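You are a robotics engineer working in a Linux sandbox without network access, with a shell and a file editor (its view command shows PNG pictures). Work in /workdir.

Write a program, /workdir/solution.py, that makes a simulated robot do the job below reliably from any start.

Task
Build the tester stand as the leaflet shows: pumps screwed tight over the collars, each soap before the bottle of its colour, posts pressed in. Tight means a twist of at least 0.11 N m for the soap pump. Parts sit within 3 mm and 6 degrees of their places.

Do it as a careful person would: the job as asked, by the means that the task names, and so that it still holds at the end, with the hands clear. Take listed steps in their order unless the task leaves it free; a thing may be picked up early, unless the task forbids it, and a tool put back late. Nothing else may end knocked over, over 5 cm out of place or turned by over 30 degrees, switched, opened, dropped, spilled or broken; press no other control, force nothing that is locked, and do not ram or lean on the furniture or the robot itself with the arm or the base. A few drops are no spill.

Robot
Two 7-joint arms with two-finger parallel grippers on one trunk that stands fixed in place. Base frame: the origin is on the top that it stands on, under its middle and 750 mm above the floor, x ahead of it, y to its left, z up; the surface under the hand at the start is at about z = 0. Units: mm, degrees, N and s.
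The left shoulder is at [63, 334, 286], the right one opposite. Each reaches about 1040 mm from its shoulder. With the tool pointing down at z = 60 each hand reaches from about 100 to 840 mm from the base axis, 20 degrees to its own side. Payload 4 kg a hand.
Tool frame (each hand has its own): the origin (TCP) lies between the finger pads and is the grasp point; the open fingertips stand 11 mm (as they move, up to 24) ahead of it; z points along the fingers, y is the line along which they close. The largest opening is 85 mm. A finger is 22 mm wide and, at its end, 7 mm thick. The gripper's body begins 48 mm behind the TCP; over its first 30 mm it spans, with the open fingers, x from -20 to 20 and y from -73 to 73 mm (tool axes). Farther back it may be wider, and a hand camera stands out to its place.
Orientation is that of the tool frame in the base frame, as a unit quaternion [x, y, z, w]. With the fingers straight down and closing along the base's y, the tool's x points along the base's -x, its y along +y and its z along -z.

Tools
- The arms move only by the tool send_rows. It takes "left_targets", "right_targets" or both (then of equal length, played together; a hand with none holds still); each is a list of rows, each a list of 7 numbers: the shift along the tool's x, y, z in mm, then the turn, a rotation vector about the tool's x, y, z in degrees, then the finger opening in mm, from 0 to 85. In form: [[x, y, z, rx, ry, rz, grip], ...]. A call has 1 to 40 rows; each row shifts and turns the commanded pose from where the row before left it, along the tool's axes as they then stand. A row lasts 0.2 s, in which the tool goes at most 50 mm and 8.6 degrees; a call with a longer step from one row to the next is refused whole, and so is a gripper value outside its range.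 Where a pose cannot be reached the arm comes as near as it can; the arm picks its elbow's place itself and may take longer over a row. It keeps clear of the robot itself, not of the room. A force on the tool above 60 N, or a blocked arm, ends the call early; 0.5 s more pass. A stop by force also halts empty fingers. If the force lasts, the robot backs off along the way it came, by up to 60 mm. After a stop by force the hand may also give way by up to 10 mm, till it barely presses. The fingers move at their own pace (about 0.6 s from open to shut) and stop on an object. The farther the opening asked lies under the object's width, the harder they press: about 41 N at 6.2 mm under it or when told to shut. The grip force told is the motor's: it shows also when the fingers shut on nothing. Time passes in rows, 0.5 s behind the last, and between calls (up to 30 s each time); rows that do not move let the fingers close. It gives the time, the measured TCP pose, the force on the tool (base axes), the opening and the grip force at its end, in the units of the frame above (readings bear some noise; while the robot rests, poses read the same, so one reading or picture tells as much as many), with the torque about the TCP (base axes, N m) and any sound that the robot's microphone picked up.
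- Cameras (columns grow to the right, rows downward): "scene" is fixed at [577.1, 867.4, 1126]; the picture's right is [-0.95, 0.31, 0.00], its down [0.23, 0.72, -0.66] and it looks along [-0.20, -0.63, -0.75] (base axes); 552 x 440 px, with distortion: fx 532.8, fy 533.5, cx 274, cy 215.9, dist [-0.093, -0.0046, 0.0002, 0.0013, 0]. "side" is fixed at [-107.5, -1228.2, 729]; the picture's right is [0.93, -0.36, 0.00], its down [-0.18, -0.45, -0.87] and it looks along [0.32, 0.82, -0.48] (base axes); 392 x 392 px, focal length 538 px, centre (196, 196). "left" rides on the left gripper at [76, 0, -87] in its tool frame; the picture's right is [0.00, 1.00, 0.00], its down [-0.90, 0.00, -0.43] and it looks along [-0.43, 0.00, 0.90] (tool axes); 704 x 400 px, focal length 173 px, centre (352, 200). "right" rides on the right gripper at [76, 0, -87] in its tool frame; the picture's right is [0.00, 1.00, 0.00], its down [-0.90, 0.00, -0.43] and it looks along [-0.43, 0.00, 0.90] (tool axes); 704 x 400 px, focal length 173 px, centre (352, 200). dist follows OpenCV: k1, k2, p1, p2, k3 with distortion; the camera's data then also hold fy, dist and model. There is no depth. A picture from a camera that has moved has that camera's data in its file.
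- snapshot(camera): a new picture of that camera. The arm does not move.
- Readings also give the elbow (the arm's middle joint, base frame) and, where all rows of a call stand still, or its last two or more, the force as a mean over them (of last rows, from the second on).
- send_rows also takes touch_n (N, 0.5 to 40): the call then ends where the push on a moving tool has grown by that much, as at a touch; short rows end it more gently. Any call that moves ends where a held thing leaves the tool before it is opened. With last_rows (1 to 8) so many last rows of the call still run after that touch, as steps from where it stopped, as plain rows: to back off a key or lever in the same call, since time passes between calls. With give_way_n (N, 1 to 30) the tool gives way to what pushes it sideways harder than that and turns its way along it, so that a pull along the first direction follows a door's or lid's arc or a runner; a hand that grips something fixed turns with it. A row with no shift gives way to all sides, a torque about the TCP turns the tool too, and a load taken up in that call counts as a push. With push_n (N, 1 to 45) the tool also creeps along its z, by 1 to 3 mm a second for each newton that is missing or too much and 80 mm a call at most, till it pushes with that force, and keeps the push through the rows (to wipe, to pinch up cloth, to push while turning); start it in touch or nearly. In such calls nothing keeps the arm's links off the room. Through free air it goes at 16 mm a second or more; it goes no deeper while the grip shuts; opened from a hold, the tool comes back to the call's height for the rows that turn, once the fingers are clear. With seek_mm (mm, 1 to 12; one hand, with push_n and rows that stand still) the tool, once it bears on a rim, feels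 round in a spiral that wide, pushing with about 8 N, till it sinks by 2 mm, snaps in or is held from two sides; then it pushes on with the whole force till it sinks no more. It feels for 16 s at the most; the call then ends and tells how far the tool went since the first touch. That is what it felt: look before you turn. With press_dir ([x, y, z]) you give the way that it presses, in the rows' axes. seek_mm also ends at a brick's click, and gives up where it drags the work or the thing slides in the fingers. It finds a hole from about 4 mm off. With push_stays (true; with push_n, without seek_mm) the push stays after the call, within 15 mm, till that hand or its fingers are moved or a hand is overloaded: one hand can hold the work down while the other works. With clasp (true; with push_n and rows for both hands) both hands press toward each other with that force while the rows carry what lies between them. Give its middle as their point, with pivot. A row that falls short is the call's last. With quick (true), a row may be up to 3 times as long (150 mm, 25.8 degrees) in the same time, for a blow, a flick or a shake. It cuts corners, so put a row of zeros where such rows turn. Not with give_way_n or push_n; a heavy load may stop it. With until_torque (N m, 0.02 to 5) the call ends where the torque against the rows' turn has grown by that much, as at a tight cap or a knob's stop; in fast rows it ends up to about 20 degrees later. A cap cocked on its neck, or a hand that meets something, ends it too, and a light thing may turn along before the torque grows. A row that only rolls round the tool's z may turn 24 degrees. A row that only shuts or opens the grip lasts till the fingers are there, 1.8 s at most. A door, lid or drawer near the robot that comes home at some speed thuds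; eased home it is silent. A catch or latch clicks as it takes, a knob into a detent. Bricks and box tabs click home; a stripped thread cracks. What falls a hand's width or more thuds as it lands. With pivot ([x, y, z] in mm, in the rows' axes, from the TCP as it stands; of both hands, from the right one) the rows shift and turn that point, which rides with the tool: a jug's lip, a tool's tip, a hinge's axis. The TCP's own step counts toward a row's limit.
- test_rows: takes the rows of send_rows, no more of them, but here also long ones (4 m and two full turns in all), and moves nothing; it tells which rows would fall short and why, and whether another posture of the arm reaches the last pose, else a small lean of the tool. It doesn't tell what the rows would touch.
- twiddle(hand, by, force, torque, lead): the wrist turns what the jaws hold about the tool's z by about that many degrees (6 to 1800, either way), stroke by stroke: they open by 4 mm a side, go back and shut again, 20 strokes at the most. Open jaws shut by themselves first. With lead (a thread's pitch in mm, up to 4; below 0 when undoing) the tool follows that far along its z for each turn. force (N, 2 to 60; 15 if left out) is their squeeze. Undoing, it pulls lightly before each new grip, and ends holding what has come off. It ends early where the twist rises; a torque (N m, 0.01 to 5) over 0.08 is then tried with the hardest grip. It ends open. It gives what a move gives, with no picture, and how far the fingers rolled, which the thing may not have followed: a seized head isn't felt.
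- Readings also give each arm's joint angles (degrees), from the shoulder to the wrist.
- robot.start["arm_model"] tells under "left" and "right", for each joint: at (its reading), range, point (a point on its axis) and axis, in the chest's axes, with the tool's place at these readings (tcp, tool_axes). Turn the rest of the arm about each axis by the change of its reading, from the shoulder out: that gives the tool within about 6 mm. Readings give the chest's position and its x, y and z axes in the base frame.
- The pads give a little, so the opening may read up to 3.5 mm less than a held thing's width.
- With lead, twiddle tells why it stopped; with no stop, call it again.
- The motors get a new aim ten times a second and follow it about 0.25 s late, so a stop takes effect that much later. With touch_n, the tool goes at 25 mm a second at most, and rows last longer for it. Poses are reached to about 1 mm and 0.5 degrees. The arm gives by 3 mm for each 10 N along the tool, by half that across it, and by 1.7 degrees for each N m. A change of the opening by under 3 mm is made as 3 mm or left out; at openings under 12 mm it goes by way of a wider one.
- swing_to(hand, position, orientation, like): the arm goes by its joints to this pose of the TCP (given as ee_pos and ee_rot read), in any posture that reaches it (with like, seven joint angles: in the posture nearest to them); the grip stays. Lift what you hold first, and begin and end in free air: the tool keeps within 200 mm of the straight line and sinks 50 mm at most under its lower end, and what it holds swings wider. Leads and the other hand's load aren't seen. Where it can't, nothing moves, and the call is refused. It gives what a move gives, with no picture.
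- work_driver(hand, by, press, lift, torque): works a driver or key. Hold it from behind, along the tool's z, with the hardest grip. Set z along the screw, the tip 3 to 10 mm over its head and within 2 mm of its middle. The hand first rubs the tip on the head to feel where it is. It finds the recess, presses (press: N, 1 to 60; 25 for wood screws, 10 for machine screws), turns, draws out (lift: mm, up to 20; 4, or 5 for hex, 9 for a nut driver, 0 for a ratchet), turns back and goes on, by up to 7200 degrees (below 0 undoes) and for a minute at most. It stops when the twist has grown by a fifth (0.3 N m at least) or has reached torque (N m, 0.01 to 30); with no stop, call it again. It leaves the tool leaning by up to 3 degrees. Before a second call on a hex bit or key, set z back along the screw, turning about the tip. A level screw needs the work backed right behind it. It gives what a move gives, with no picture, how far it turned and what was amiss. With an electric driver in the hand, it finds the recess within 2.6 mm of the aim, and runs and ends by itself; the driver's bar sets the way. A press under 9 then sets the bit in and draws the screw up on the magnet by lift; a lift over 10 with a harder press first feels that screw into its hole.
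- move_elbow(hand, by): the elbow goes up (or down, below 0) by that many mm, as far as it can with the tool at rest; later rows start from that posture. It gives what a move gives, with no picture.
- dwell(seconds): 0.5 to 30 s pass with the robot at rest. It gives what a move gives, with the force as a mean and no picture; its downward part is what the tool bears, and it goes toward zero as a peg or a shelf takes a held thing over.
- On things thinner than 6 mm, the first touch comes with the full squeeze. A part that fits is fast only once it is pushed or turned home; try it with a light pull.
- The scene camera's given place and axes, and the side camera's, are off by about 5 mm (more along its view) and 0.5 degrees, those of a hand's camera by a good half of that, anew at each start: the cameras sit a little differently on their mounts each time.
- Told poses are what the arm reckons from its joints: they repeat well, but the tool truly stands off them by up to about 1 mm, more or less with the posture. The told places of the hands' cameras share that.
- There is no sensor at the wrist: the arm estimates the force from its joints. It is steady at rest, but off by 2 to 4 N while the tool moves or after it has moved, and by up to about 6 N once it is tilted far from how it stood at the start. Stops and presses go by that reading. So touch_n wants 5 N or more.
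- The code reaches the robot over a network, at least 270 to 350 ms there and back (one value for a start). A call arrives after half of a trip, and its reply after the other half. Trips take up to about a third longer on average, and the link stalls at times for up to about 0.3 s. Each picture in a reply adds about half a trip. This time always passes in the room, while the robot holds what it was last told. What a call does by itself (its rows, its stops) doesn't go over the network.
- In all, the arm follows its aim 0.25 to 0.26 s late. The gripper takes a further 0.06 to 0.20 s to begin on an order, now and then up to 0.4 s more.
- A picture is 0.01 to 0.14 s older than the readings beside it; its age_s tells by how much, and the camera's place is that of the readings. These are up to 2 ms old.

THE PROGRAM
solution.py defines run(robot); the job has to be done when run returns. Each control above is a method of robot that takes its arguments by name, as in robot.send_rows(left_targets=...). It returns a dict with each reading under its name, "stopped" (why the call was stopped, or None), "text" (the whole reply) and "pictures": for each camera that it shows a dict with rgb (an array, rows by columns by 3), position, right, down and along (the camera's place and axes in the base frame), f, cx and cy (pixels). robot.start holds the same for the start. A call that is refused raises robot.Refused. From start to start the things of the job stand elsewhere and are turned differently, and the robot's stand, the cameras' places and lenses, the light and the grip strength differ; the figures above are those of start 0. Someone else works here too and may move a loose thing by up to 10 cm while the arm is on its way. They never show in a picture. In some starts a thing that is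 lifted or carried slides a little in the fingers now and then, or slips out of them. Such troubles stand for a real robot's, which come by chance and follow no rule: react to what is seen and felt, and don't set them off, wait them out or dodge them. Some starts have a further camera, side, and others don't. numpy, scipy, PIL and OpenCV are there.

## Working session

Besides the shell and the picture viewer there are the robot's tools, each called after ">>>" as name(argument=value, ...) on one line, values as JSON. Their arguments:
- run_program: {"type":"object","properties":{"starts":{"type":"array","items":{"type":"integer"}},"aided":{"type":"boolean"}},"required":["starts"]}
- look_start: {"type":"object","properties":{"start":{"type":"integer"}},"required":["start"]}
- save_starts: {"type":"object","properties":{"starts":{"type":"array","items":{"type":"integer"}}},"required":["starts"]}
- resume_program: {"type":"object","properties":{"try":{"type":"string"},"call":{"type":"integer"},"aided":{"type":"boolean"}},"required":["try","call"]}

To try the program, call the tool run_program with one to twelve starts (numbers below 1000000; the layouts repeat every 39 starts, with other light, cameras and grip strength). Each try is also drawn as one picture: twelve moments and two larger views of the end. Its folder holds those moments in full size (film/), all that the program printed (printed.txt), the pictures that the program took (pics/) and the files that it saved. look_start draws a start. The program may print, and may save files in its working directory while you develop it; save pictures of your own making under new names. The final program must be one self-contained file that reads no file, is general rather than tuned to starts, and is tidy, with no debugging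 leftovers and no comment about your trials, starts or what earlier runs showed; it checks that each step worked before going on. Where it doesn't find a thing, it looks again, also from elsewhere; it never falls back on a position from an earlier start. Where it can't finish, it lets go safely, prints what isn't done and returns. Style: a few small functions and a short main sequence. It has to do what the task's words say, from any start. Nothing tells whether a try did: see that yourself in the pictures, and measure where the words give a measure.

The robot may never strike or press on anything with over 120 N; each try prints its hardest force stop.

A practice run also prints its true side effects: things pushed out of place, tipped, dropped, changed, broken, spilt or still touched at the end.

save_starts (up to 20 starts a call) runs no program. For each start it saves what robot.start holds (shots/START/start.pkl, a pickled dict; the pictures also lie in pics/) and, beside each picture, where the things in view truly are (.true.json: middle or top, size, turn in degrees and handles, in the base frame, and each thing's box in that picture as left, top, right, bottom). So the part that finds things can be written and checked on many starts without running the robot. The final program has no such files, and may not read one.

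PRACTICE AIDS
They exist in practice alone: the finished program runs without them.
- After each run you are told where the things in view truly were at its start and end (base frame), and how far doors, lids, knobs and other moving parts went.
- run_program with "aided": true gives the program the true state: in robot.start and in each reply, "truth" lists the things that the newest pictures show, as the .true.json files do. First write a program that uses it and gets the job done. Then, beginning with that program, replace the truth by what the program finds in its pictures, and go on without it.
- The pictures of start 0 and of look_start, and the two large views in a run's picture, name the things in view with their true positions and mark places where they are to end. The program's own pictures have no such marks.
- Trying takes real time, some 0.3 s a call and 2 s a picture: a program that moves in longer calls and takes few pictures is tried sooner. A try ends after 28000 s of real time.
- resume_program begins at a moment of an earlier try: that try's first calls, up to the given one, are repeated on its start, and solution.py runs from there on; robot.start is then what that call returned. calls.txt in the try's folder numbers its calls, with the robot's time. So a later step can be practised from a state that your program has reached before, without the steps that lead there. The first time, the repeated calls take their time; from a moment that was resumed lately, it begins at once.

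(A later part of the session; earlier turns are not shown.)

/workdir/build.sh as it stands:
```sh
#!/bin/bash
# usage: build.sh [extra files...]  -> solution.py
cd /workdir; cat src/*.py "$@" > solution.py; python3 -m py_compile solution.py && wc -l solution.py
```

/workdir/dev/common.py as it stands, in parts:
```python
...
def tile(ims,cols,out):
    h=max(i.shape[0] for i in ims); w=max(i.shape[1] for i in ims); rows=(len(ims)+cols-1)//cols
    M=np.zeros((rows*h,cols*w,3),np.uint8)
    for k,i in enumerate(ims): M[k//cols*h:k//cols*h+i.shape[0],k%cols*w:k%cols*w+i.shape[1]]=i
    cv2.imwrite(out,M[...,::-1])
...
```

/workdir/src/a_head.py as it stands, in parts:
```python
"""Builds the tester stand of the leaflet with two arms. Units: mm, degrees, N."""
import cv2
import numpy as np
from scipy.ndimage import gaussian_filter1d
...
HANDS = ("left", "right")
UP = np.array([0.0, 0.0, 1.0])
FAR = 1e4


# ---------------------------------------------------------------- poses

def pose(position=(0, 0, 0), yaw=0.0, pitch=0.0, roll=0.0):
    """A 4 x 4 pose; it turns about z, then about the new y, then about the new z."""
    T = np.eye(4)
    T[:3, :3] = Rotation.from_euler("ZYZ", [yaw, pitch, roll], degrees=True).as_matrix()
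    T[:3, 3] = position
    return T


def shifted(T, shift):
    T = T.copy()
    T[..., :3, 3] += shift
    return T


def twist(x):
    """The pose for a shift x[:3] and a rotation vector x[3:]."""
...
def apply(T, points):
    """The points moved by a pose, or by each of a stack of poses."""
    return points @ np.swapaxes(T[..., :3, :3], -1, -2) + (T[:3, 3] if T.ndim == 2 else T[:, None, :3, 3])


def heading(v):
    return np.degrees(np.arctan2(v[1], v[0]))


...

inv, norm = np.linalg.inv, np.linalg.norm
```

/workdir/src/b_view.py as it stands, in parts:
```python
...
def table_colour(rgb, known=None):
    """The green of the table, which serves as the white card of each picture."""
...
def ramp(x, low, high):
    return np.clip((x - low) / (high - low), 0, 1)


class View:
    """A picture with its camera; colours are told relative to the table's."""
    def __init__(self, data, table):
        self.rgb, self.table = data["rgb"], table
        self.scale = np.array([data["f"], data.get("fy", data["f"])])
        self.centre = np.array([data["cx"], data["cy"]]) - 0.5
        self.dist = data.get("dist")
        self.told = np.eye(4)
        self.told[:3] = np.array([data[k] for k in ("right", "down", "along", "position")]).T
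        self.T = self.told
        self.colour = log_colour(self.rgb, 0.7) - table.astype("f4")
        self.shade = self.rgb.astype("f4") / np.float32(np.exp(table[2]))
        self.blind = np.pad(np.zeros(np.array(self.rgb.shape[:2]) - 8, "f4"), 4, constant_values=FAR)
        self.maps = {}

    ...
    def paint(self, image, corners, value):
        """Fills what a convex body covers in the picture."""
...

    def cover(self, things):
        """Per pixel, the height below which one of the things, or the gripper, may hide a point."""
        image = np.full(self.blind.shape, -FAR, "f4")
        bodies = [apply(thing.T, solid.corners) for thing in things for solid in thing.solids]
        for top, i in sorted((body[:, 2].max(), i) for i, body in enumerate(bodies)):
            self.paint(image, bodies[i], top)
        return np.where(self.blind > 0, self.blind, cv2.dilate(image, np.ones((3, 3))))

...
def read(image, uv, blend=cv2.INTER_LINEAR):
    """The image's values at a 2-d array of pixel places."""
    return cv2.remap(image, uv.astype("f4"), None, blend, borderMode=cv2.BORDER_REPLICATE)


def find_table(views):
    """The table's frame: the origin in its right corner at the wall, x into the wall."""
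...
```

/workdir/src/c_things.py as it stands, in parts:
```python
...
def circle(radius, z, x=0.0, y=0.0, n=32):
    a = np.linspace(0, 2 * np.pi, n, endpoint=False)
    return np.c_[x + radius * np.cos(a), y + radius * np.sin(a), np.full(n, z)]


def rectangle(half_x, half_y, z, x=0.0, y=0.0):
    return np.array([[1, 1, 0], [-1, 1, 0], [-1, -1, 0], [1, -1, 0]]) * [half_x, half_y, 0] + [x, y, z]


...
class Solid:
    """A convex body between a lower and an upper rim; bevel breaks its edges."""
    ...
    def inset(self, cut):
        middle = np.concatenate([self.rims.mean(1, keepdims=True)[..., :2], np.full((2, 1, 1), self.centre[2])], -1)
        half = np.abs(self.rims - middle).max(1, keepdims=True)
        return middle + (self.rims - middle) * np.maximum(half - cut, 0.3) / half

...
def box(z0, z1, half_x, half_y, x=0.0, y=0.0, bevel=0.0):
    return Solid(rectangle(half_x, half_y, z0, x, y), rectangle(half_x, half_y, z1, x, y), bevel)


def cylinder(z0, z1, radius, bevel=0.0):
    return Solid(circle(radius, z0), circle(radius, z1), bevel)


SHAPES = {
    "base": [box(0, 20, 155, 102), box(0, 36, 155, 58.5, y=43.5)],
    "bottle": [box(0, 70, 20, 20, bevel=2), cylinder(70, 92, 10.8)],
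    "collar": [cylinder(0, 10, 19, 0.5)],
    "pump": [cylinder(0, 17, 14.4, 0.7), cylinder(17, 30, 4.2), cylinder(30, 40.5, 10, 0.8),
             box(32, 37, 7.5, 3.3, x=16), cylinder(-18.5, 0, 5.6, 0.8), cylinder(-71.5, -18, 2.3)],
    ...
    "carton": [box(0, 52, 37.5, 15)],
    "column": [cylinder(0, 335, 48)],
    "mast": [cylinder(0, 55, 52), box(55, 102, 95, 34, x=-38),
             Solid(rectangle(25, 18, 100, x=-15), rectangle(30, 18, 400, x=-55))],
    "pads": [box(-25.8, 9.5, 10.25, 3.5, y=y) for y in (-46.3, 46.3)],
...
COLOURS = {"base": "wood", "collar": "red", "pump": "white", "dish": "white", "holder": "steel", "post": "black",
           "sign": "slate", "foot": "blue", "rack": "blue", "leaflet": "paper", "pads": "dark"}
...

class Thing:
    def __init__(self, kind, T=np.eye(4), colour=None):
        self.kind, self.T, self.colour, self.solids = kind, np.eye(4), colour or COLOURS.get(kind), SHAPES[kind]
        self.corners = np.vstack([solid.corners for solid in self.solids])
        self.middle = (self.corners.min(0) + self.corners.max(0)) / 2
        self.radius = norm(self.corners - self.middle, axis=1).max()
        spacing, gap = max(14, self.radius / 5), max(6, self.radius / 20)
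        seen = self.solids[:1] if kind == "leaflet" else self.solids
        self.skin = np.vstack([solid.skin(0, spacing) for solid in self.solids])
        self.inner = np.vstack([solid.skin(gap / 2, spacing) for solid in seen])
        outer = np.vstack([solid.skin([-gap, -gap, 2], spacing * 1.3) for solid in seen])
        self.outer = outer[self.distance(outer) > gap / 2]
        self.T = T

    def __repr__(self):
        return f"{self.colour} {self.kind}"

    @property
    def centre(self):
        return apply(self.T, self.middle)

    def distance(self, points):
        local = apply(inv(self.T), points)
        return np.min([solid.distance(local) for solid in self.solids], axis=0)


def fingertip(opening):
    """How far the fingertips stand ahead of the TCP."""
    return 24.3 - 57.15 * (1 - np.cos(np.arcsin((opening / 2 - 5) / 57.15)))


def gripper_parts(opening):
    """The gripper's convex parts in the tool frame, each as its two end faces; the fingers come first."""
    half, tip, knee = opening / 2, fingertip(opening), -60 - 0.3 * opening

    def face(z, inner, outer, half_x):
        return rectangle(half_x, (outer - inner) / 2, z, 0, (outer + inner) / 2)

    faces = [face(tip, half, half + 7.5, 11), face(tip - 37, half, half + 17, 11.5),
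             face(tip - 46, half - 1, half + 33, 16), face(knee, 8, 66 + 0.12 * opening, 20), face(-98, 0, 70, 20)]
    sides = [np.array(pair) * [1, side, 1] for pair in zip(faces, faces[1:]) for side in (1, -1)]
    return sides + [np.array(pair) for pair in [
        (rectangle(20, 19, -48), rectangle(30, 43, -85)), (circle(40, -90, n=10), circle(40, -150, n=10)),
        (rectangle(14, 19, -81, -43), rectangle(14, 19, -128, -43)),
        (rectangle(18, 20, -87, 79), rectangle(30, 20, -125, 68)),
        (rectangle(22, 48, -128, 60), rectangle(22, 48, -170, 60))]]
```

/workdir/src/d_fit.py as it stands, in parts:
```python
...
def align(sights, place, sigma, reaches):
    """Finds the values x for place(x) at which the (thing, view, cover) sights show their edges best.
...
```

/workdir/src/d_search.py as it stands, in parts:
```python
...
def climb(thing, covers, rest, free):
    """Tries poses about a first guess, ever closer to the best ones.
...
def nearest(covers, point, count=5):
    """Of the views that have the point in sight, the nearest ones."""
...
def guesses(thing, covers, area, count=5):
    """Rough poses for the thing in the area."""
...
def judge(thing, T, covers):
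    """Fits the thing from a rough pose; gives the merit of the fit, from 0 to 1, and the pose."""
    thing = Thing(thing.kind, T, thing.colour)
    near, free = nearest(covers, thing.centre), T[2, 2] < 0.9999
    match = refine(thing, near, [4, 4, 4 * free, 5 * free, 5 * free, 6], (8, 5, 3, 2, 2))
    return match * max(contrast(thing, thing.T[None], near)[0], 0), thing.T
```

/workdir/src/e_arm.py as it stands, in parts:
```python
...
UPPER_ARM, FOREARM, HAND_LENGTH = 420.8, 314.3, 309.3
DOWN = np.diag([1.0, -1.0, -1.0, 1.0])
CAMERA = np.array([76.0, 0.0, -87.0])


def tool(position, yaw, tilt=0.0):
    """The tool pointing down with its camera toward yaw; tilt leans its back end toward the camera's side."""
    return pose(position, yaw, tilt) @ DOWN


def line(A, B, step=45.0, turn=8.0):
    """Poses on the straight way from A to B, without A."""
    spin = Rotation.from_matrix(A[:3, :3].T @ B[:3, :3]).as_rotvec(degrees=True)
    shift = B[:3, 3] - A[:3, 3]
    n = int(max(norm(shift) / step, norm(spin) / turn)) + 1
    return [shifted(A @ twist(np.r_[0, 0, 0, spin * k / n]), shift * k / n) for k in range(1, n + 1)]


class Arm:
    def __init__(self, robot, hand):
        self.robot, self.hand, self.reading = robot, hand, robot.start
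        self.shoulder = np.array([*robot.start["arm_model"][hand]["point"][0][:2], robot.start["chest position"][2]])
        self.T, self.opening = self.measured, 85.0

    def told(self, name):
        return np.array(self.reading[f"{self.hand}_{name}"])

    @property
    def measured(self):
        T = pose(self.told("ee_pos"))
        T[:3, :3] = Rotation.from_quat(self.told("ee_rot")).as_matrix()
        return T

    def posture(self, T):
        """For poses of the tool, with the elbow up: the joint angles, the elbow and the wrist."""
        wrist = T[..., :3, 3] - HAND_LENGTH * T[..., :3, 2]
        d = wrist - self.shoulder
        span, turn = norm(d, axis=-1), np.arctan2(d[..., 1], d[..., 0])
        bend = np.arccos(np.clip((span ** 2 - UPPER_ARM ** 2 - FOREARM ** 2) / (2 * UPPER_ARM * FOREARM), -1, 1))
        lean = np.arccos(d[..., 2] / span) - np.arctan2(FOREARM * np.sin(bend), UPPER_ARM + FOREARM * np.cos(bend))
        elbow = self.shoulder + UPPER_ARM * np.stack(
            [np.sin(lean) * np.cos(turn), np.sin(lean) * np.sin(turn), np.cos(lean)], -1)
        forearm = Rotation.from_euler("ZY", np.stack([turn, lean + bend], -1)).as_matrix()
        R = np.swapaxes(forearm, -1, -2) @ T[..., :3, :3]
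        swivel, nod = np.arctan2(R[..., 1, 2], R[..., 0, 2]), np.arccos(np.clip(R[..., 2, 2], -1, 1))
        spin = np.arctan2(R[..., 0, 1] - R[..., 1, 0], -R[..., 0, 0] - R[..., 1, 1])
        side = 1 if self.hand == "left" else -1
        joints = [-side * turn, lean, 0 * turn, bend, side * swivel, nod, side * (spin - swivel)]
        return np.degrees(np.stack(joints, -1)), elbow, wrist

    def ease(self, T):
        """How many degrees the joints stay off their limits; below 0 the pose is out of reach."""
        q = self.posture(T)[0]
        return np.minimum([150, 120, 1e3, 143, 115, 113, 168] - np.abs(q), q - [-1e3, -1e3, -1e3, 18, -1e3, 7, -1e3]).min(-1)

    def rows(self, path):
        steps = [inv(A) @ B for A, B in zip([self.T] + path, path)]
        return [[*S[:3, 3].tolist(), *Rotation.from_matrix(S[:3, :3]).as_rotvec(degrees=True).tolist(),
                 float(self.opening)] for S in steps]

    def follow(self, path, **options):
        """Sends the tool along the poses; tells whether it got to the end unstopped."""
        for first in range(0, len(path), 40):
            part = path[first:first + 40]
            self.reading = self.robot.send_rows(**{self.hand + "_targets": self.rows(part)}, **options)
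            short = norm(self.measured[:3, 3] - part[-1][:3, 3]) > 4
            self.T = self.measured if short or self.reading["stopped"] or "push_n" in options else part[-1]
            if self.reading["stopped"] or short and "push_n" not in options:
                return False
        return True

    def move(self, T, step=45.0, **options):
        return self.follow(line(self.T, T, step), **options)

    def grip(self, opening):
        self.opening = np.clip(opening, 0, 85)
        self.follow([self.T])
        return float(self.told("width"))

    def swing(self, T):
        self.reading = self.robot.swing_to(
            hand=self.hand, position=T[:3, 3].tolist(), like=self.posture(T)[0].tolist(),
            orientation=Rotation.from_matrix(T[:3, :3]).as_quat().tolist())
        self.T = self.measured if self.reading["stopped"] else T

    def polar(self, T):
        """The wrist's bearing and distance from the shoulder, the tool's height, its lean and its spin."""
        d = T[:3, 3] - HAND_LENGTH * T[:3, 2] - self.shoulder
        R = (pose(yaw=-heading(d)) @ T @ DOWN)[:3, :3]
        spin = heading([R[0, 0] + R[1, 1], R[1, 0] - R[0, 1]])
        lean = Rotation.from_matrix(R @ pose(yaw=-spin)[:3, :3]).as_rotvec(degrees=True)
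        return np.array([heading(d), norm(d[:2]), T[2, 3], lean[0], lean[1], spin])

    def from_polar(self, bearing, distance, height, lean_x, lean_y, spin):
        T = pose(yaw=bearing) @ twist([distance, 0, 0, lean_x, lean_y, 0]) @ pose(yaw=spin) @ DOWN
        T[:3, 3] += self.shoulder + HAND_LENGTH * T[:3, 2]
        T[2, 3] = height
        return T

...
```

View /workdir/runs/007_start4/film.png

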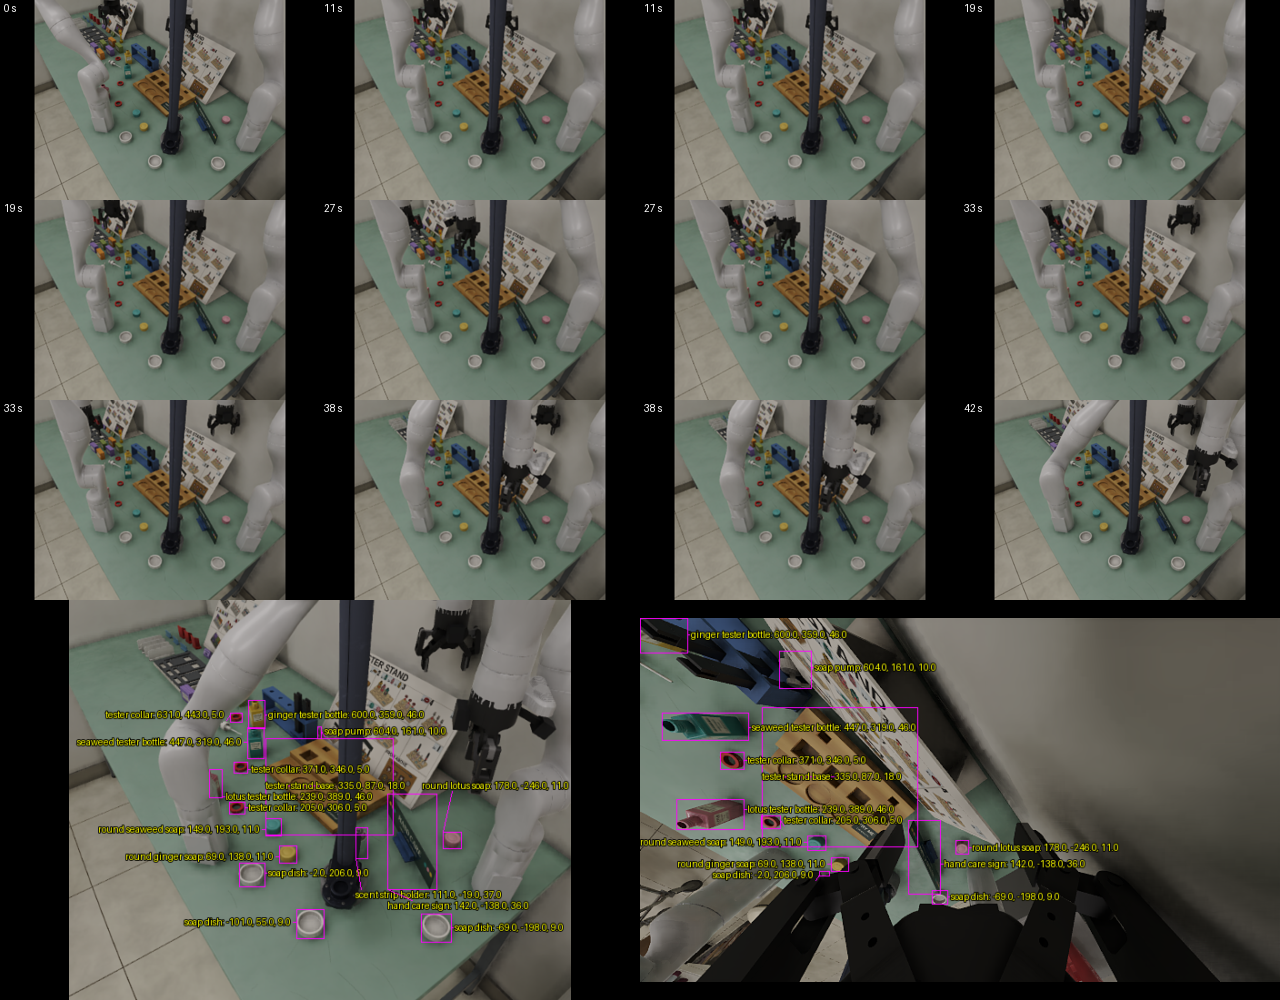

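```bash
cd /workdir; python3 - <<'EOF'
s=open('src/a_head.py').read()
s=s.replace('import cv2\n','from collections import namedtuple\nfrom functools import cache\n\nimport cv2\n')
s=s.replace('''FAR = 1e4
''','''FAR = 1e4
inv, norm = np.linalg.inv, np.linalg.norm


class Trouble(Exception):
    """A step did not work."""
''')
s=s.replace('''

inv, norm = np.linalg.inv, np.linalg.norm
''','''

def spin_of(T):
    """How far a pose is turned about z, apart from its lean."""
    return heading([T[0, 0] + T[1, 1], T[1, 0] - T[0, 1]])


def lean_of(T):
    """How far the z axis of a pose, or of each of a stack, is off the upright."""
    return np.degrees(np.arccos(np.clip(T[..., 2, 2], -1, 1)))
''') if False else s
a=s.rindex('\ninv, norm = ')
s=s[:a]+'''
def spin_of(T):
    """How far a pose is turned about z, apart from its lean."""
    return heading([T[0, 0] + T[1, 1], T[1, 0] - T[0, 1]])


def lean_of(T):
    """How far the z axis of a pose, or of each of a stack, is off the upright."""
    return np.degrees(np.arccos(np.clip(T[..., 2, 2], -1, 1)))
'''
open('src/a_head.py','w').write(s)

s=open('src/c_things.py').read()
a=s.index('class Thing:'); b=s.index('    def __repr__')
s=s[:a]+'''class Thing:
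    """A thing with its pose T, which is None while it isn't found."""

    def __init__(self, kind, T=None, colour=None):
        self.kind, self.T, self.colour, self.solids = kind, T, colour or COLOURS.get(kind), SHAPES[kind]
        self.placed = False
        corners = np.vstack([solid.corners for solid in self.solids])
        self.middle = (corners.min(0) + corners.max(0)) / 2
        self.radius = norm(corners - self.middle, axis=1).max()
        spacing, gap = max(14, self.radius / 5), max(6, self.radius / 20)
        seen = self.solids[:1] if kind == "leaflet" else self.solids
        self.inner = np.vstack([solid.skin(gap / 2, spacing) for solid in seen])
        outer = np.vstack([solid.skin([-gap, -gap, 2], spacing * 1.3) for solid in seen])
        self.outer = outer[np.min([solid.distance(outer) for solid in self.solids], axis=0) > gap / 2]
        self.skin = np.vstack([solid.skin(0, spacing) for solid in self.solids])
        if kind == "holder":  # its body is a mirror, which pictures hardly show
            self.skin = np.vstack([self.skin, circle(20, 0, n=8)])

'''+s[b:]
s=s.replace('''return f"{self.colour} {self.kind}"''','''return self.kind if self.kind in COLOURS else f"{self.colour} {self.kind}"''')
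s=s.replace('''    "column": [cylinder(0, 335, 48)],''','''    "column": [cylinder(0, 230, 48), cylinder(230, 650, 60)],
    "arm": [box(320, 800, 230, 75, x=110)],''')
s=s.replace("rectangle(30, 18, 400, x=-55)","rectangle(30, 18, 900, x=-125)")
a=s.index('def gripper_parts')
s=s[:a]+'''@cache
def gripper(opening):
    """The hand's solids in the tool frame: eight for the fingers, two for the palm, then what stands farther back."""
    half, tip, knee = opening / 2, fingertip(opening), -60 - 0.3 * opening

    def face(z, inner, outer, half_x):
        return rectangle(half_x, (outer - inner) / 2, z, 0, (outer + inner) / 2)

    faces = [face(tip, half, half + 7.3, 11), face(tip - 36, half, half + 17, 11.5),
             face(tip - 46, half - 1, half + 33, 16), face(knee, 8, 66 + 0.12 * opening, 20), face(-98, 0, 70, 20)]
    fingers = [Solid(a * [1, side, 1], b * [1, side, 1]) for a, b in zip(faces, faces[1:]) for side in (1, -1)]
    return fingers + [Solid(rectangle(20, 19, -48), rectangle(30, 43, -85)), cylinder(-150, -90, 40),
                      box(-128, -81, 14, 19, x=-43), Solid(rectangle(18, 20, -87, 79), rectangle(30, 20, -125, 68)),
                      box(-170, -128, 22, 48, x=60), cylinder(-350, -150, 46)]


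@cache
def hand_skin(opening, width):
    """Points on the hand, with its fingertips both at the opening and nearly closed on the width."""
    solids = gripper(opening)
    tips = [solid.skin(0, 6) for solid in solids[:2] + gripper(min(width + 4, opening))[:2]]
    fronts = [solid.inset([cut, cut, 0]).reshape(-1, 3)[::3] for solid in solids[8:13] for cut in (8, 16)]
    return np.vstack(tips + fronts + [solid.skin(0, 14 if i < 13 else 30) for i, solid in enumerate(solids) if i > 1])
'''
open('src/c_things.py','w').write(s)

s=open('src/e_arm.py').read()
a=s.index('class Arm:'); b=s.index('    def posture')
s=s[:a]+'''class Arm:
    """An arm with its tool's pose T; what it holds has the pose hold in the tool frame."""

    def __init__(self, robot, hand):
        self.robot, self.hand, self.side = robot, hand, 1 if hand == "left" else -1
        self.shoulder = np.array([*robot.start["arm_model"][hand]["point"][0][:2], robot.start["chest position"][2]])
        self.column = Thing("column", pose(self.shoulder * [1, 1, 0]))
        self.opening, self.held, self.hold, self.rest = 85.0, None, None, None
        self.lens, self.white = np.eye(4), table_colour(robot.start["pictures"][hand]["rgb"])
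        self.note(robot.start)

    def note(self, reading):
        self.reading = reading
        self.T = pose(self.told("ee_pos"))
        self.T[:3, :3] = Rotation.from_quat(self.told("ee_rot")).as_matrix()
        if self.held:
            self.held.T = self.T @ self.hold

    def told(self, name):
        return np.array(self.reading[f"{self.hand}_{name}"])

    def call(self, control, **arguments):
        try:
            self.note(getattr(self.robot, control)(**arguments))
        except self.robot.Refused as refusal:
            raise Trouble(f"the {self.hand} arm refused a move: {refusal}") from None
        return self.reading["stopped"]

    def look(self):
        self.call("snapshot", camera=self.hand)
        picture = self.reading["pictures"][self.hand]
        view = View(picture, table_colour(picture["rgb"], self.white))
        view.arm, view.tool, view.T = self, self.T, view.told @ self.lens
        view.mask_hand(round(float(self.told("width"))))
        return view

'''+s[b:]
s=s.replace('''        side = 1 if self.hand == "left" else -1
        joints = [-side * turn, lean, 0 * turn, bend, side * swivel, nod, side * (spin - swivel)]''','''        joints = [-self.side * turn, lean, 0 * turn, bend, self.side * swivel, nod, self.side * (spin - swivel)]''')
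a=s.index('    def ease'); b=s.index('    def polar')
s=s[:a]+'''    def ease(self, T):
        """How many degrees the joints stay off their limits; below 0 the pose is out of reach."""
        q = self.posture(T)[0]
        return np.minimum(HIGHEST - q, q - LOWEST).min(-1)

    def follow(self, path, **options):
        """Sends the tool along the poses; tells why it was stopped, if it was."""
        poses = [self.T] + [T for A, B in zip([self.T, *path], path) for T in line(A, B, 49, 8.4)]
        steps = inv(poses[:-1]) @ poses[1:]
        turns = Rotation.from_matrix(steps[:, :3, :3]).as_rotvec(degrees=True)
        rows = np.c_[steps[:, :3, 3], turns, np.full(len(steps), self.opening)].tolist()
        for first in range(0, len(rows), 40):
            stopped = self.call("send_rows", **{self.hand + "_targets": rows[first:first + 40]}, **options)
            if self.held and self.told("width") < self.width - 2.5:
                lost, self.held = self.held, None
                raise Trouble(f"the {lost} slipped out of the fingers")
            if stopped:
                return stopped
        return None

    def move(self, T, step=45.0, **options):
        return self.follow(line(self.T, T, step), **options)

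    def off(self, T):
        return norm(self.T[:3, 3] - T[:3, 3])

    def grip(self, opening):
        self.opening, self.held = min(opening, 85.0), None
        self.follow([self.T])
        self.width = float(self.told("width"))

    def swing(self, T):
        self.call("swing_to", hand=self.hand, position=T[:3, 3].tolist(), like=self.posture(T)[0].tolist(),
                  orientation=Rotation.from_matrix(T[:3, :3]).as_quat().tolist())

    def raise_elbow(self):
        sag = self.posture(self.T)[1][2] - self.told("elbow")[2]
        if sag > 20:
            self.call("move_elbow", hand=self.hand, by=float(sag))

'''+s[b:]
s=s.replace('''        R = (pose(yaw=-heading(d)) @ T @ DOWN)[:3, :3]
        spin = heading([R[0, 0] + R[1, 1], R[1, 0] - R[0, 1]])
        lean = Rotation.from_matrix(R @ pose(yaw=-spin)[:3, :3]).as_rotvec(degrees=True)
        return np.array([heading(d), norm(d[:2]), T[2, 3], lean[0], lean[1], spin])
''','''        R = pose(yaw=-heading(d)) @ T @ DOWN
        lean = Rotation.from_matrix((R @ pose(yaw=-spin_of(R)))[:3, :3]).as_rotvec(degrees=True)
        return np.array([heading(d), norm(d[:2]), T[2, 3], lean[0], lean[1], spin_of(R)])
''')
a=s.index('    def from_polar')
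s=s[:a]+'''    def from_polar(self, values):
        """The pose, or the stack of poses, for such values."""
        bearing, distance, height, lean_x, lean_y, spin = np.array(values, float).T[..., None]
        turn = np.array([0, 0, 0, 0, 0, 1])
        T = twist(bearing * turn) @ twist(np.concatenate([distance, 0 * spin, height, lean_x, lean_y, 0 * spin], -1))
        T = T @ twist(spin * turn) @ DOWN
        return shifted(T, (self.shoulder + HAND_LENGTH * T[..., :3, 2]) * [1, 1, 0])

    def arc(self, a, b):
        """Poses from the polar values a to b, some 10 mm apart."""
        d = b - a
        length = norm([np.radians(d[0]) * max(a[1], b[1]), d[1], d[2]]) + np.radians(norm(d[3:5])) * HAND_LENGTH
        n = max(length / 10.5, (abs(d[0] + d[5]) + norm(d[3:5])) / 2, abs(d[0]) / 2)
        return self.from_polar(np.linspace(a, b, int(n) + 2))
'''
s=s.replace('''CAMERA = np.array([76.0, 0.0, -87.0])
''','''CAMERA = np.array([76.0, 0.0, -87.0])
LOWEST = np.array([-150, -120, -FAR, 18, -115, 7, -168])
HIGHEST = np.array([150, 120, FAR, 143, 115, 113, 168])
''')
open('src/e_arm.py','w').write(s)

s=open('src/b_view.py').read()
s=s.replace('''        self.blind = np.pad(np.zeros(np.array(self.rgb.shape[:2]) - 8, "f4"), 4, constant_values=FAR)
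''','''        self.rim = np.pad(np.zeros(np.array(self.rgb.shape[:2]) - 8, "f4"), 4, constant_values=FAR)
        self.blind = self.rim
''')
s=s.replace('''    def cover(self, things):''','''    def mask_hand(self, opening):
        image = self.rim.copy()
        for solid in gripper(opening)[:10]:
            self.paint(image, apply(self.tool, solid.corners), FAR)
        self.blind = cv2.dilate(image, np.ones((5, 5)))

    def cover(self, things):''')
open('src/b_view.py','w').write(s)
EOF
cat > src/f_plan.py <<'EOF'


# ---------------------------------------------------------------- keeping clear

class Relief:
    """The heights of things on a grid over the table."""
    CELL, CORNER, SIZE = 1.5, np.array([-450, -1150]), np.array([950, 1500])

    def __init__(self, things):
        self.tall = [thing for thing in things if thing.centre[2] > 120 and thing.radius > 150]
        self.maps = {0: np.zeros(self.SIZE, "f4")}
        for thing in things:
            for solid in thing.solids:
                self.add(thing.T, solid)

    def cells(self, points):
        return np.clip(((points[..., :2] - self.CORNER) / self.CELL + 0.5).astype(int), 0, self.SIZE - 1)

    def add(self, T, solid):
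        cells = self.cells(apply(T, solid.corners))
        window = tuple(slice(low, high + 1) for low, high in zip(cells.min(0), cells.max(0)))
        places = np.dstack(np.mgrid[window]) * self.CELL + self.CORNER - T[:2, 3]
        normals = solid.planes[:, :3] @ T[:3, :3].T + 1e-7
        z = T[2, 3] - (places @ normals[:, :2].T + solid.planes[:, 3]) / normals[:, 2]
        top, bottom = z[..., normals[:, 2] > 0].min(-1), z[..., normals[:, 2] < 0].max(-1)
        self.maps[0][window] = np.maximum(self.maps[0][window], np.where(top > bottom, top, 0))

    def gaps(self, points, margins):
        """For each margin, how far each set of points stays above all that is within this margin beside them."""
        cells = self.cells(points) @ [self.SIZE[1], 1]
        for margin in set(margins) - set(self.maps):
            size = 2 * round(margin / self.CELL) + 1
            self.maps[margin] = cv2.dilate(self.maps[0], cv2.getStructuringElement(cv2.MORPH_ELLIPSE, (size, size)))
        return np.array([(points[..., 2] - self.maps[margin].take(cells)).min(-1) for margin in margins])

    def elbow_room(self, arm, poses):
        """For a stack of tool poses, how far the arm's links stay from the tall things."""
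        _, elbow, wrist = arm.posture(poses)
        links = np.vstack([np.linspace(elbow, wrist, 6), np.linspace(arm.shoulder, elbow, 4)[1:3]])
        return np.min([thing.distance(links).min(0) for thing in self.tall if thing is not arm.column], axis=0) - 50


def strain(arm, relief, poses, skin):
    """How awkward each tool pose is; infinite where it is out of reach or the hand would meet something."""
    flat = poses.reshape(-1, 4, 4)
    ease = np.minimum(arm.ease(flat), arm.ease(shifted(flat, 70 * UP)))
    lean = 180 - lean_of(flat)
    cost = 2 * ramp(ease, 25, 0) ** 2 + (lean / 45) ** 2 + (arm.posture(flat)[0][:, 6] / 300) ** 2
    cost[(ease < 0) | (lean > 92)] = np.inf
    within = np.flatnonzero(cost < np.inf)
    for part in np.array_split(within, len(within) // 300 + 1) if len(within) else []:
        near = relief.gaps(apply(flat[part], skin), (1.5, 4.5, 9)) < 0.5
        room = relief.elbow_room(arm, flat[part])
        cost[part] += np.where(near[0] | (room < 0), np.inf, 1.5 * near[1] + 0.5 * near[2] + ramp(room, 40, 0))
    return cost.reshape(poses.shape[:-2])


def route(arm, relief, start, goal, skin, floor):
    """Poses from above the start to above the goal, as low as is safe; None where there is no way."""
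    a, b = arm.polar(start), arm.polar(goal)
    for radius in (None, 420, 230):
        stops = [a] + [np.array([p[0], radius, p[2], 0, 0, p[5]]) for p in (a, b) if radius] + [b]
        path = np.vstack([arm.arc(p, q) for p, q in zip(stops, stops[1:])])
        steps = np.abs(np.subtract.outer(*[np.arange(len(path))] * 2))
        for gap in relief.gaps(apply(path, skin), (15, 4.5, 1.5)):
            need = np.maximum(path[:, 2, 3] + np.maximum(25 - gap, 0), floor)
            raised = path.copy()
            raised[:, 2, 3] = (need - 5 * np.maximum(steps - 4, 0)).max(1)
            smooth = np.abs(np.diff(arm.posture(raised)[0], axis=0)).max() < 20
            if smooth and arm.ease(raised).min() > -4 and relief.elbow_room(arm, raised).min() > -5:
                return [raised[0], *raised[:-1:4], raised[-1]]
    return None


# ---------------------------------------------------------------- choosing grasps

GRIPS = {  # the height of the pinch, how far the tips reach past it, the width there, and its price
    "bottle": [(56, 8, 40, 0), (84, 8, 21.6, 2.5)],
    "collar": [(5, 3.5, 38, 0), (7, 3.5, 38, 0.7), (8.5, 3.5, 38, 2)],
    "pump": [(11, 6.5, 28.7, 0), (-13, 5, 11.2, 2), (-35, 4, 4.6, 3)],
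    "dish": [(10, 5, 55, 0), (14, 4.5, 55, 0.1), (16.5, 4.5, 55, 1)],
    "soap": [(10, 5.5, 39, 0), (18.5, 4.5, 39, 0.1), (20.5, 4.5, 39, 1.5)],
    "holder": [(45, 9, 40, 0)], "post": [(125, 10, 16, 0)], "sign": [(52, 10, 3, 0)],
}
PERIODS = {"bottle": 90, "post": 180, "sign": 180}  # after how many degrees a thing looks the same; the rest is round
TILTS = np.array([-90, -70, -55, -45, -37, -30, -20, -10, 0, 10, 20, 30, 37, 45, 55, 70, 90])
Plan = namedtuple("Plan", "cost arm pick put goal width")


def grasps(kind, grip):
    """The tool's poses on a thing, one for each tilt; a shallow grip uses the pads' lower corner."""
    height, depth, width, _ = grip
    slides = np.clip(TILTS / 5, -5, 5) * (depth < 6 and kind != "pump")
    return np.array([tool(height * UP, 0, tilt) @ pose([-slide, 0, depth - fingertip(width)])
                     for tilt, slide in zip(TILTS, slides)])


def turned(kind, T):
    """The poses that are as good as T; of a lying thing, those with its y axis level."""
    period = PERIODS.get(kind, 15)
    if lean_of(T) < 25:
        return T @ twist(np.arange(0, 360, period)[:, None] * [0, 0, 0, 0, 0, 1])
    level = heading(T[2])
    level = period * round(level / period) if kind in PERIODS else level
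    return np.array([T @ pose(yaw=level + turn) for turn in (0, 180)])


def openings(kind, width):
    """How far the fingers open to take a thing and to let it go."""
    return width + 10, 54 if kind == "pump" and width > 20 else width + 7


def holds(arm, relief, thing, poses, letting_go):
    """For each of the thing's poses and each grasp: the cost of the tool's best turn, and its pose."""
    turns = np.array([turned(thing.kind, T) for T in poses])
    costs, tools = [], []
    for grip in GRIPS[thing.kind]:
        skin = hand_skin(openings(thing.kind, grip[2])[letting_go], grip[2])
        options = turns[:, None] @ grasps(thing.kind, grip)[:, None]
        cost = strain(arm, relief, options, skin) + grip[3] / 2
        if poses[0] is thing.T:
            within = cost < np.inf
            cost[within] += np.where(Relief([thing]).gaps(apply(options[within], skin), [0])[0] < 0, np.inf, 0)
            cost += 0.1 * norm(options[..., :3, :3] - arm.T[:3, :3], axis=(-2, -1))
        costs.append(cost.min(-1))
        tools.append(np.take_along_axis(options, cost.argmin(-1)[..., None, None, None], 2)[:, :, 0])
    return np.hstack(costs), np.hstack(tools)


def best_plan(world, thing, goals, onward=0.0, ignored=()):
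    """The easiest way to carry the thing to one of the goals; onward is what each of them costs later."""
    plans = []
    for arm in world.arms:
        relief = world.relief(arm, [thing, *ignored])
        pick_cost, picks = holds(arm, relief, thing, [thing.T], False)
        put_cost, puts = holds(arm, relief, thing, goals, True)
        cost = pick_cost + put_cost + np.reshape(onward, (-1, 1)) + 0.4 * (arm is not world.active)
        if thing.kind == "pump":  # the camera is to see the tube
            cost += 1.5 * np.tile(TILTS < 0, len(GRIPS["pump"]))
        goal, grasp = np.unravel_index(cost.argmin(), cost.shape)
        width = GRIPS[thing.kind][grasp // len(TILTS)][2]
        plans.append(Plan(cost.min(), arm, picks[0, grasp], puts[goal, grasp], goals[goal], width))
    return min(plans, key=lambda plan: plan.cost)


def free_poses(world, thing):
    """Poses in which the thing can be left on free spots of the table."""
    spots = apply(world.table, np.mgrid[-700:-200:35.0, 90:1120:35.0, 0:1.0].reshape(3, -1).T)
    room = np.min([other.distance(spots + 8 * UP) for other in world.known([thing]) if other.kind != "holder"]
                  + [norm(spots - other.centre, axis=1) - 50 for other in world.known([thing]) if other.kind == "holder"],
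                  axis=0) - (thing.radius if thing.kind == "pump" else 28)
    liking = np.minimum(room, 70) - norm(spots - world.base.centre, axis=1) / 20
    chosen = []
    for i in np.argsort(-liking):
        if room[i] > 15 and len(chosen) < 10 and all(norm(spots[i] - spot) > 100 for spot in chosen):
            chosen.append(spots[i])
    if thing.kind == "pump":
        return [pose(spot + 14.4 * UP, yaw, 90) @ pose(15 * UP) for spot in chosen for yaw in range(0, 360, 45)]
    return [pose(spot, yaw) for spot in chosen for yaw in range(0, PERIODS.get(thing.kind, 1), 30)]


def relay_plan(world, thing, goal, ignored=()):
    """The easiest way to set the thing down where it can be taken better."""
    poses, onward = free_poses(world, thing), []
    if not poses or thing.kind == "sign":
        return Plan(np.inf, *[None] * 5)
    for arm in world.arms:
        relief = world.relief(arm, [thing])
        onward.append((holds(arm, relief, thing, poses, False)[0] + holds(arm, relief, thing, [goal], True)[0]).min(1))
    return best_plan(world, thing, poses, np.minimum(np.min(onward, axis=0), 15) + 2, ignored)
EOF
cat > src/g_world.py <<'EOF'


# ---------------------------------------------------------------- knowing the table

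SCENTS = ("yellow", "pink", "teal")
LEAST_MERIT = {"base": 0.4, "leaflet": 0.2, "rack": 0.2, "post": 0.07, "foot": 0.1, "sign": 0.08, "carton": 0.15,
               "bottle": 0.12, "dish": 0.3, "holder": 0.3, "soap": 0.3, "collar": 0.25, "pump": 0.22}
STOCK = ([("base", None), ("leaflet", None), ("leaflet", None), ("rack", None), ("post", None), ("post", None),
          ("foot", None), ("sign", None)] + [("carton", colour) for colour in ("purple", "green", "orange")] * 2
         + [("bottle", colour) for colour in SCENTS] + [("dish", None)] * 3 + [("holder", None)]
         + [("soap", colour) for colour in SCENTS] + [("collar", None)] * 3 + [("pump", None)] * 3)


class World:
    def __init__(self, robot):
        self.arms, self.active = [Arm(robot, hand) for hand in HANDS], None
        self.table = find_table([View(p, table_colour(p["rgb"])) for p in robot.start["pictures"].values()])
        self.wall = Thing("wall", self.table)
        self.things = [Thing(kind, None, colour) for kind, colour in STOCK]
        self.things += [self.wall, Thing("mast", np.eye(4))] + [arm.column for arm in self.arms]
        self.base = self.things[0]

    def known(self, but=()):
        return [thing for thing in self.things if thing.T is not None and thing not in but]

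    def relief(self, arm, but=()):
        """What is in the way of this arm while the other one rests."""
        resting = [Thing("arm", pose(other.column.T[:3, 3], other.polar(other.rest)[0]))
                   for other in self.arms if other is not arm and other.rest is not None]
        return Relief(self.known(but) + resting)

    def covers(self, views, *but):
        return {view: view.cover(self.known(but)) for view in views}

    def area(self, centre=None, half=0):
        """A grid over the part of the table that belongs to the job, or over a square of it."""
        low, high = np.array([-780, 10]), np.array([-10, 1260])
        if centre is not None:
            middle = np.clip(apply(inv(self.table), centre)[:2], low, high)
            low, high = np.maximum(low, middle - half), np.minimum(high, middle + half)
        return apply(self.table, np.mgrid[low[0]:high[0]:4.0, low[1]:high[1]:4.0, 0:1.0][..., 0].transpose(1, 2, 0))


def likely_poses(world, thing, covers):
    """Where a thing is to be expected by its kind."""
    holders = {other.kind: other.T for other in world.known()}
    if thing.kind == "post" and "rack" in holders:
        return [holders["rack"] @ pose([x, 0, 4]) for x in (-104, -58, 58, 104)]
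    if thing.kind == "sign" and "foot" in holders:
        return [holders["foot"] @ pose([0, 0, 5])]
    if thing.kind == "leaflet":
        rests = [world.table @ pose([-100, y, 0]) for y in range(300, 1600, 200)]
        return [climb(thing, nearest(covers, T[:3, 3]), T, [30, 120, 0, 0, 0, 4])[0] for T in rests]
    return []


def find(world, thing, views, area):
    """Finds the thing in the views, where it was or else in the area; tells whether it did."""
    covers, least = world.covers(views, thing), LEAST_MERIT[thing.kind]
    fits = [judge(thing, T, covers) for T in ([thing.T] if thing.T is not None else likely_poses(world, thing, covers))]
    if max([merit for merit, _ in fits], default=0) < 1.8 * least and thing.kind != "leaflet":
        rough = guesses(thing, covers, area)
        fits += [judge(thing, T, covers) for T in rough + [T @ pose(yaw=180) for T in rough if thing is world.base]]
    merit, T = max(fits, key=lambda fit: fit[0], default=(0, None))
    note("find", thing, round(merit, 2), T)
    thing.T = T if merit > least else None
    return merit > least


def calibrate(world, views):
    """Finds how each hand's camera truly sits, from the finger pads and, once it is known, the base."""
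    base = world.base.T
    sights = [(Thing("pads", view.tool), view, view.rim - FAR * (view.rim == 0)) for view in views]
    if base is not None:
        sights += [(world.base, view, cover) for view, cover in world.covers(views, world.base).items()
                   if norm(view.T[:3, 3] - base[:3, 3]) < 620]

    def place(x):
        for arm, offset in zip(world.arms, x[:12].reshape(2, 6)):
            arm.lens = twist(offset)
        for view in views:
            view.T = view.told @ view.arm.lens
        if base is not None:
            world.base.T = base @ pose([x[12], x[13], 0], x[14])

    align(sights, place, [4, 4, 6, *[0.01 if base is None else 0.35] * 3] * 2 + [5, 5, 2], (14, 10, 6, 4, 3, 2, 2))
    for view in views:
        view.mask_hand(85)


def travel(world, arm, goal, floor=150):
    """Takes the hand up and over to above the goal; the other arm is first sent to rest."""
    if world.active not in (None, arm):
        travel(world, world.active, world.active.rest)
    world.active = arm
    arm.raise_elbow()
    opening = round(max(arm.told("width"), arm.opening))
    skin = hand_skin(opening, opening)
    if arm.held:
        skin = np.vstack([skin, apply(arm.hold, arm.held.skin)])
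    path = route(arm, world.relief(arm, [arm.held]), arm.T, goal, skin, floor)
    if path is None:
        raise Trouble(f"there is no way for the {arm.hand} arm")
    stopped = arm.follow(line(arm.T, path[0], 20 if arm.held else 45) + path)
    if stopped or arm.off(path[-1]) > 12:
        raise Trouble(f"the {arm.hand} arm did not get to its goal: {stopped}")


def vantage(world, point, height):
    """The arm and the tool pose that bring a camera most easily to this height above the point."""
    spots = point * [1, 1, 0] + np.vstack([[height * UP]] + [circle(radius, height, n=8) for radius in (70, 150, 260)])
    best = []
    for arm in world.arms:
        poses = np.array([[tool(spot, heading(spot - arm.shoulder) + spin) @ pose(-CAMERA) for spin in (0, -70, 70)]
                          for spot in spots])
        cost = strain(arm, world.relief(arm), poses, hand_skin(85, 85) * [1.2, 1.2, 1])
        cost += norm((spots - point)[:, :2], axis=1)[:, None] / 100 + abs(norm((point - arm.shoulder)[:2]) - 480) / 500
        best.append((cost.min(), arm, poses.reshape(-1, 4, 4)[cost.argmin()]))
    return min(best, key=lambda option: option[0])[1:]


def look_around(world, points, height):
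    """Pictures from above those of the points that a hand gets to."""
    stops, views = [vantage(world, point, height) for point in points], []
    stops.sort(key=lambda stop: (stop[0] is not world.active, stop[0].side * stop[0].polar(stop[1])[0] * -1))
    for arm, T in stops:
        try:
            arm.opening = arm.opening if arm.held else 85.0
            travel(world, arm, T, height - 87)
            views.append(arm.look())
        except Trouble as trouble:
            note(trouble)
    return views


def wake(world):
    """Brings each arm into its elbow-up posture and chooses where it rests."""
    for arm in world.arms:
        bearing, distance = arm.polar(arm.T)[:2]
        home = arm.from_polar([bearing, min(distance, 380), 340, 0, 0, 0])
        above = shifted(arm.T, UP * max(340 - arm.T[2, 3], 0))
        arm.follow(line(arm.T, above) + line(above, shifted(above, home[:3, 3] - above[:3, 3])))
        arm.swing(home)
        aside = heading(world.table[:, 0]) + arm.side * np.arange(75, -120, -15)
        rests = arm.from_polar([[bearing, 240, 340, 0, 0, 0] for bearing in aside])
        relief, skin = world.relief(arm), hand_skin(85, 85) * [1.3, 1.3, 1]
        arm.rest = next((T for T in rests if route(arm, relief, arm.T, T, skin, 340)), home)
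        travel(world, arm, arm.rest)


def survey(world, offset=0):
    """Looks the table over and searches for all that isn't known."""
    points = [apply(world.table, np.array([x - offset / 2, y + offset, 0.0])) for y in range(130, 1100, 240) for x in (-180, -480)]
    views = look_around(world, points, 425 - offset / 2)
    if world.base.T is None:
        calibrate(world, views)
        world.table = world.wall.T = find_table(views)
        if find(world, world.base, views, world.area()):
            calibrate(world, views)
    for thing in world.things * 2:
        if thing.T is None:
            find(world, thing, views, world.area())
    return views
EOF
cat > dev/dbg.py <<'EOF'


np.set_printoptions(precision=1, suppress=True, linewidth=200)
def brief(x):
    if isinstance(x, np.ndarray) and x.shape == (4, 4):
        return f"[{x[0,3]:.1f} {x[1,3]:.1f} {x[2,3]:.1f} yaw {spin_of(x) if x[2,2]>0.5 else heading(x[:,0] if x[2,2]<-.5 else x[:,2]):.1f} lean {min(lean_of(x),180-lean_of(x)) if abs(x[2,2])>.5 else lean_of(x):.1f}]"
    if isinstance(x, (float, np.floating)):
        return f"{x:.2f}"
    return x
CLOCK = {"t": 0, "n": 0}
def note(*a):
    import time
    print(f"#{CLOCK['n']} t{CLOCK['t']:.0f} c{time.process_time():.0f}", *map(brief, a), flush=True)
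_call = Arm.call
def _logged(self, control, **k):
    try:
        return _call(self, control, **k)
    finally:
        r = self.reading
        CLOCK["n"] += 1; CLOCK["t"] = r["time_s"]
        if control == "snapshot":
            import pickle
            with open("trace.pkl", "ab") as f:
                pickle.dump((CLOCK["n"], self.hand, self.T, self.lens, float(self.told("width")), self.white, [(t.kind, t.T, t.colour, t.placed, t is self.held) for t in WORLD[0].things]), f)
        else:
            extra = [l for l in r["text"].splitlines() if not l.startswith(("left_", "right_", "time_s", "chest", "left j", "right j"))]
            opts = {a: b for a, b in k.items() if "targets" not in a and a not in ("hand", "like", "position", "orientation")}
            print(f"  {CLOCK['n']} {self.hand[0]} {control[:5]} {opts or ''} {brief(self.T)} w{self.told('width')} F{self.told('wrist_force')} q3 {self.told('joint angles')[2]:.0f}", " | ".join(extra)[:260], flush=True)
Arm.call = _logged
WORLD = []
_init = World.__init__
def _winit(self, robot):
    WORLD[:] = [self]; _init(self, robot)
World.__init__ = _winit
EOF
cat > dev/x2.py <<'EOF'


def run(robot):
    import pickle
    world = World(robot)
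    wake(world)
    survey(world)
    pickle.dump((world.table, [(t.kind, t.T, t.colour) for t in world.things], [(a.lens, a.rest) for a in world.arms]), open("world.pkl", "wb"))
    print("MISSING", [t for t in world.things if t.T is None], CLOCK)
EOF
./build.sh dev/dbg.py dev/x2.py
```

```text
1053 solution.py
```

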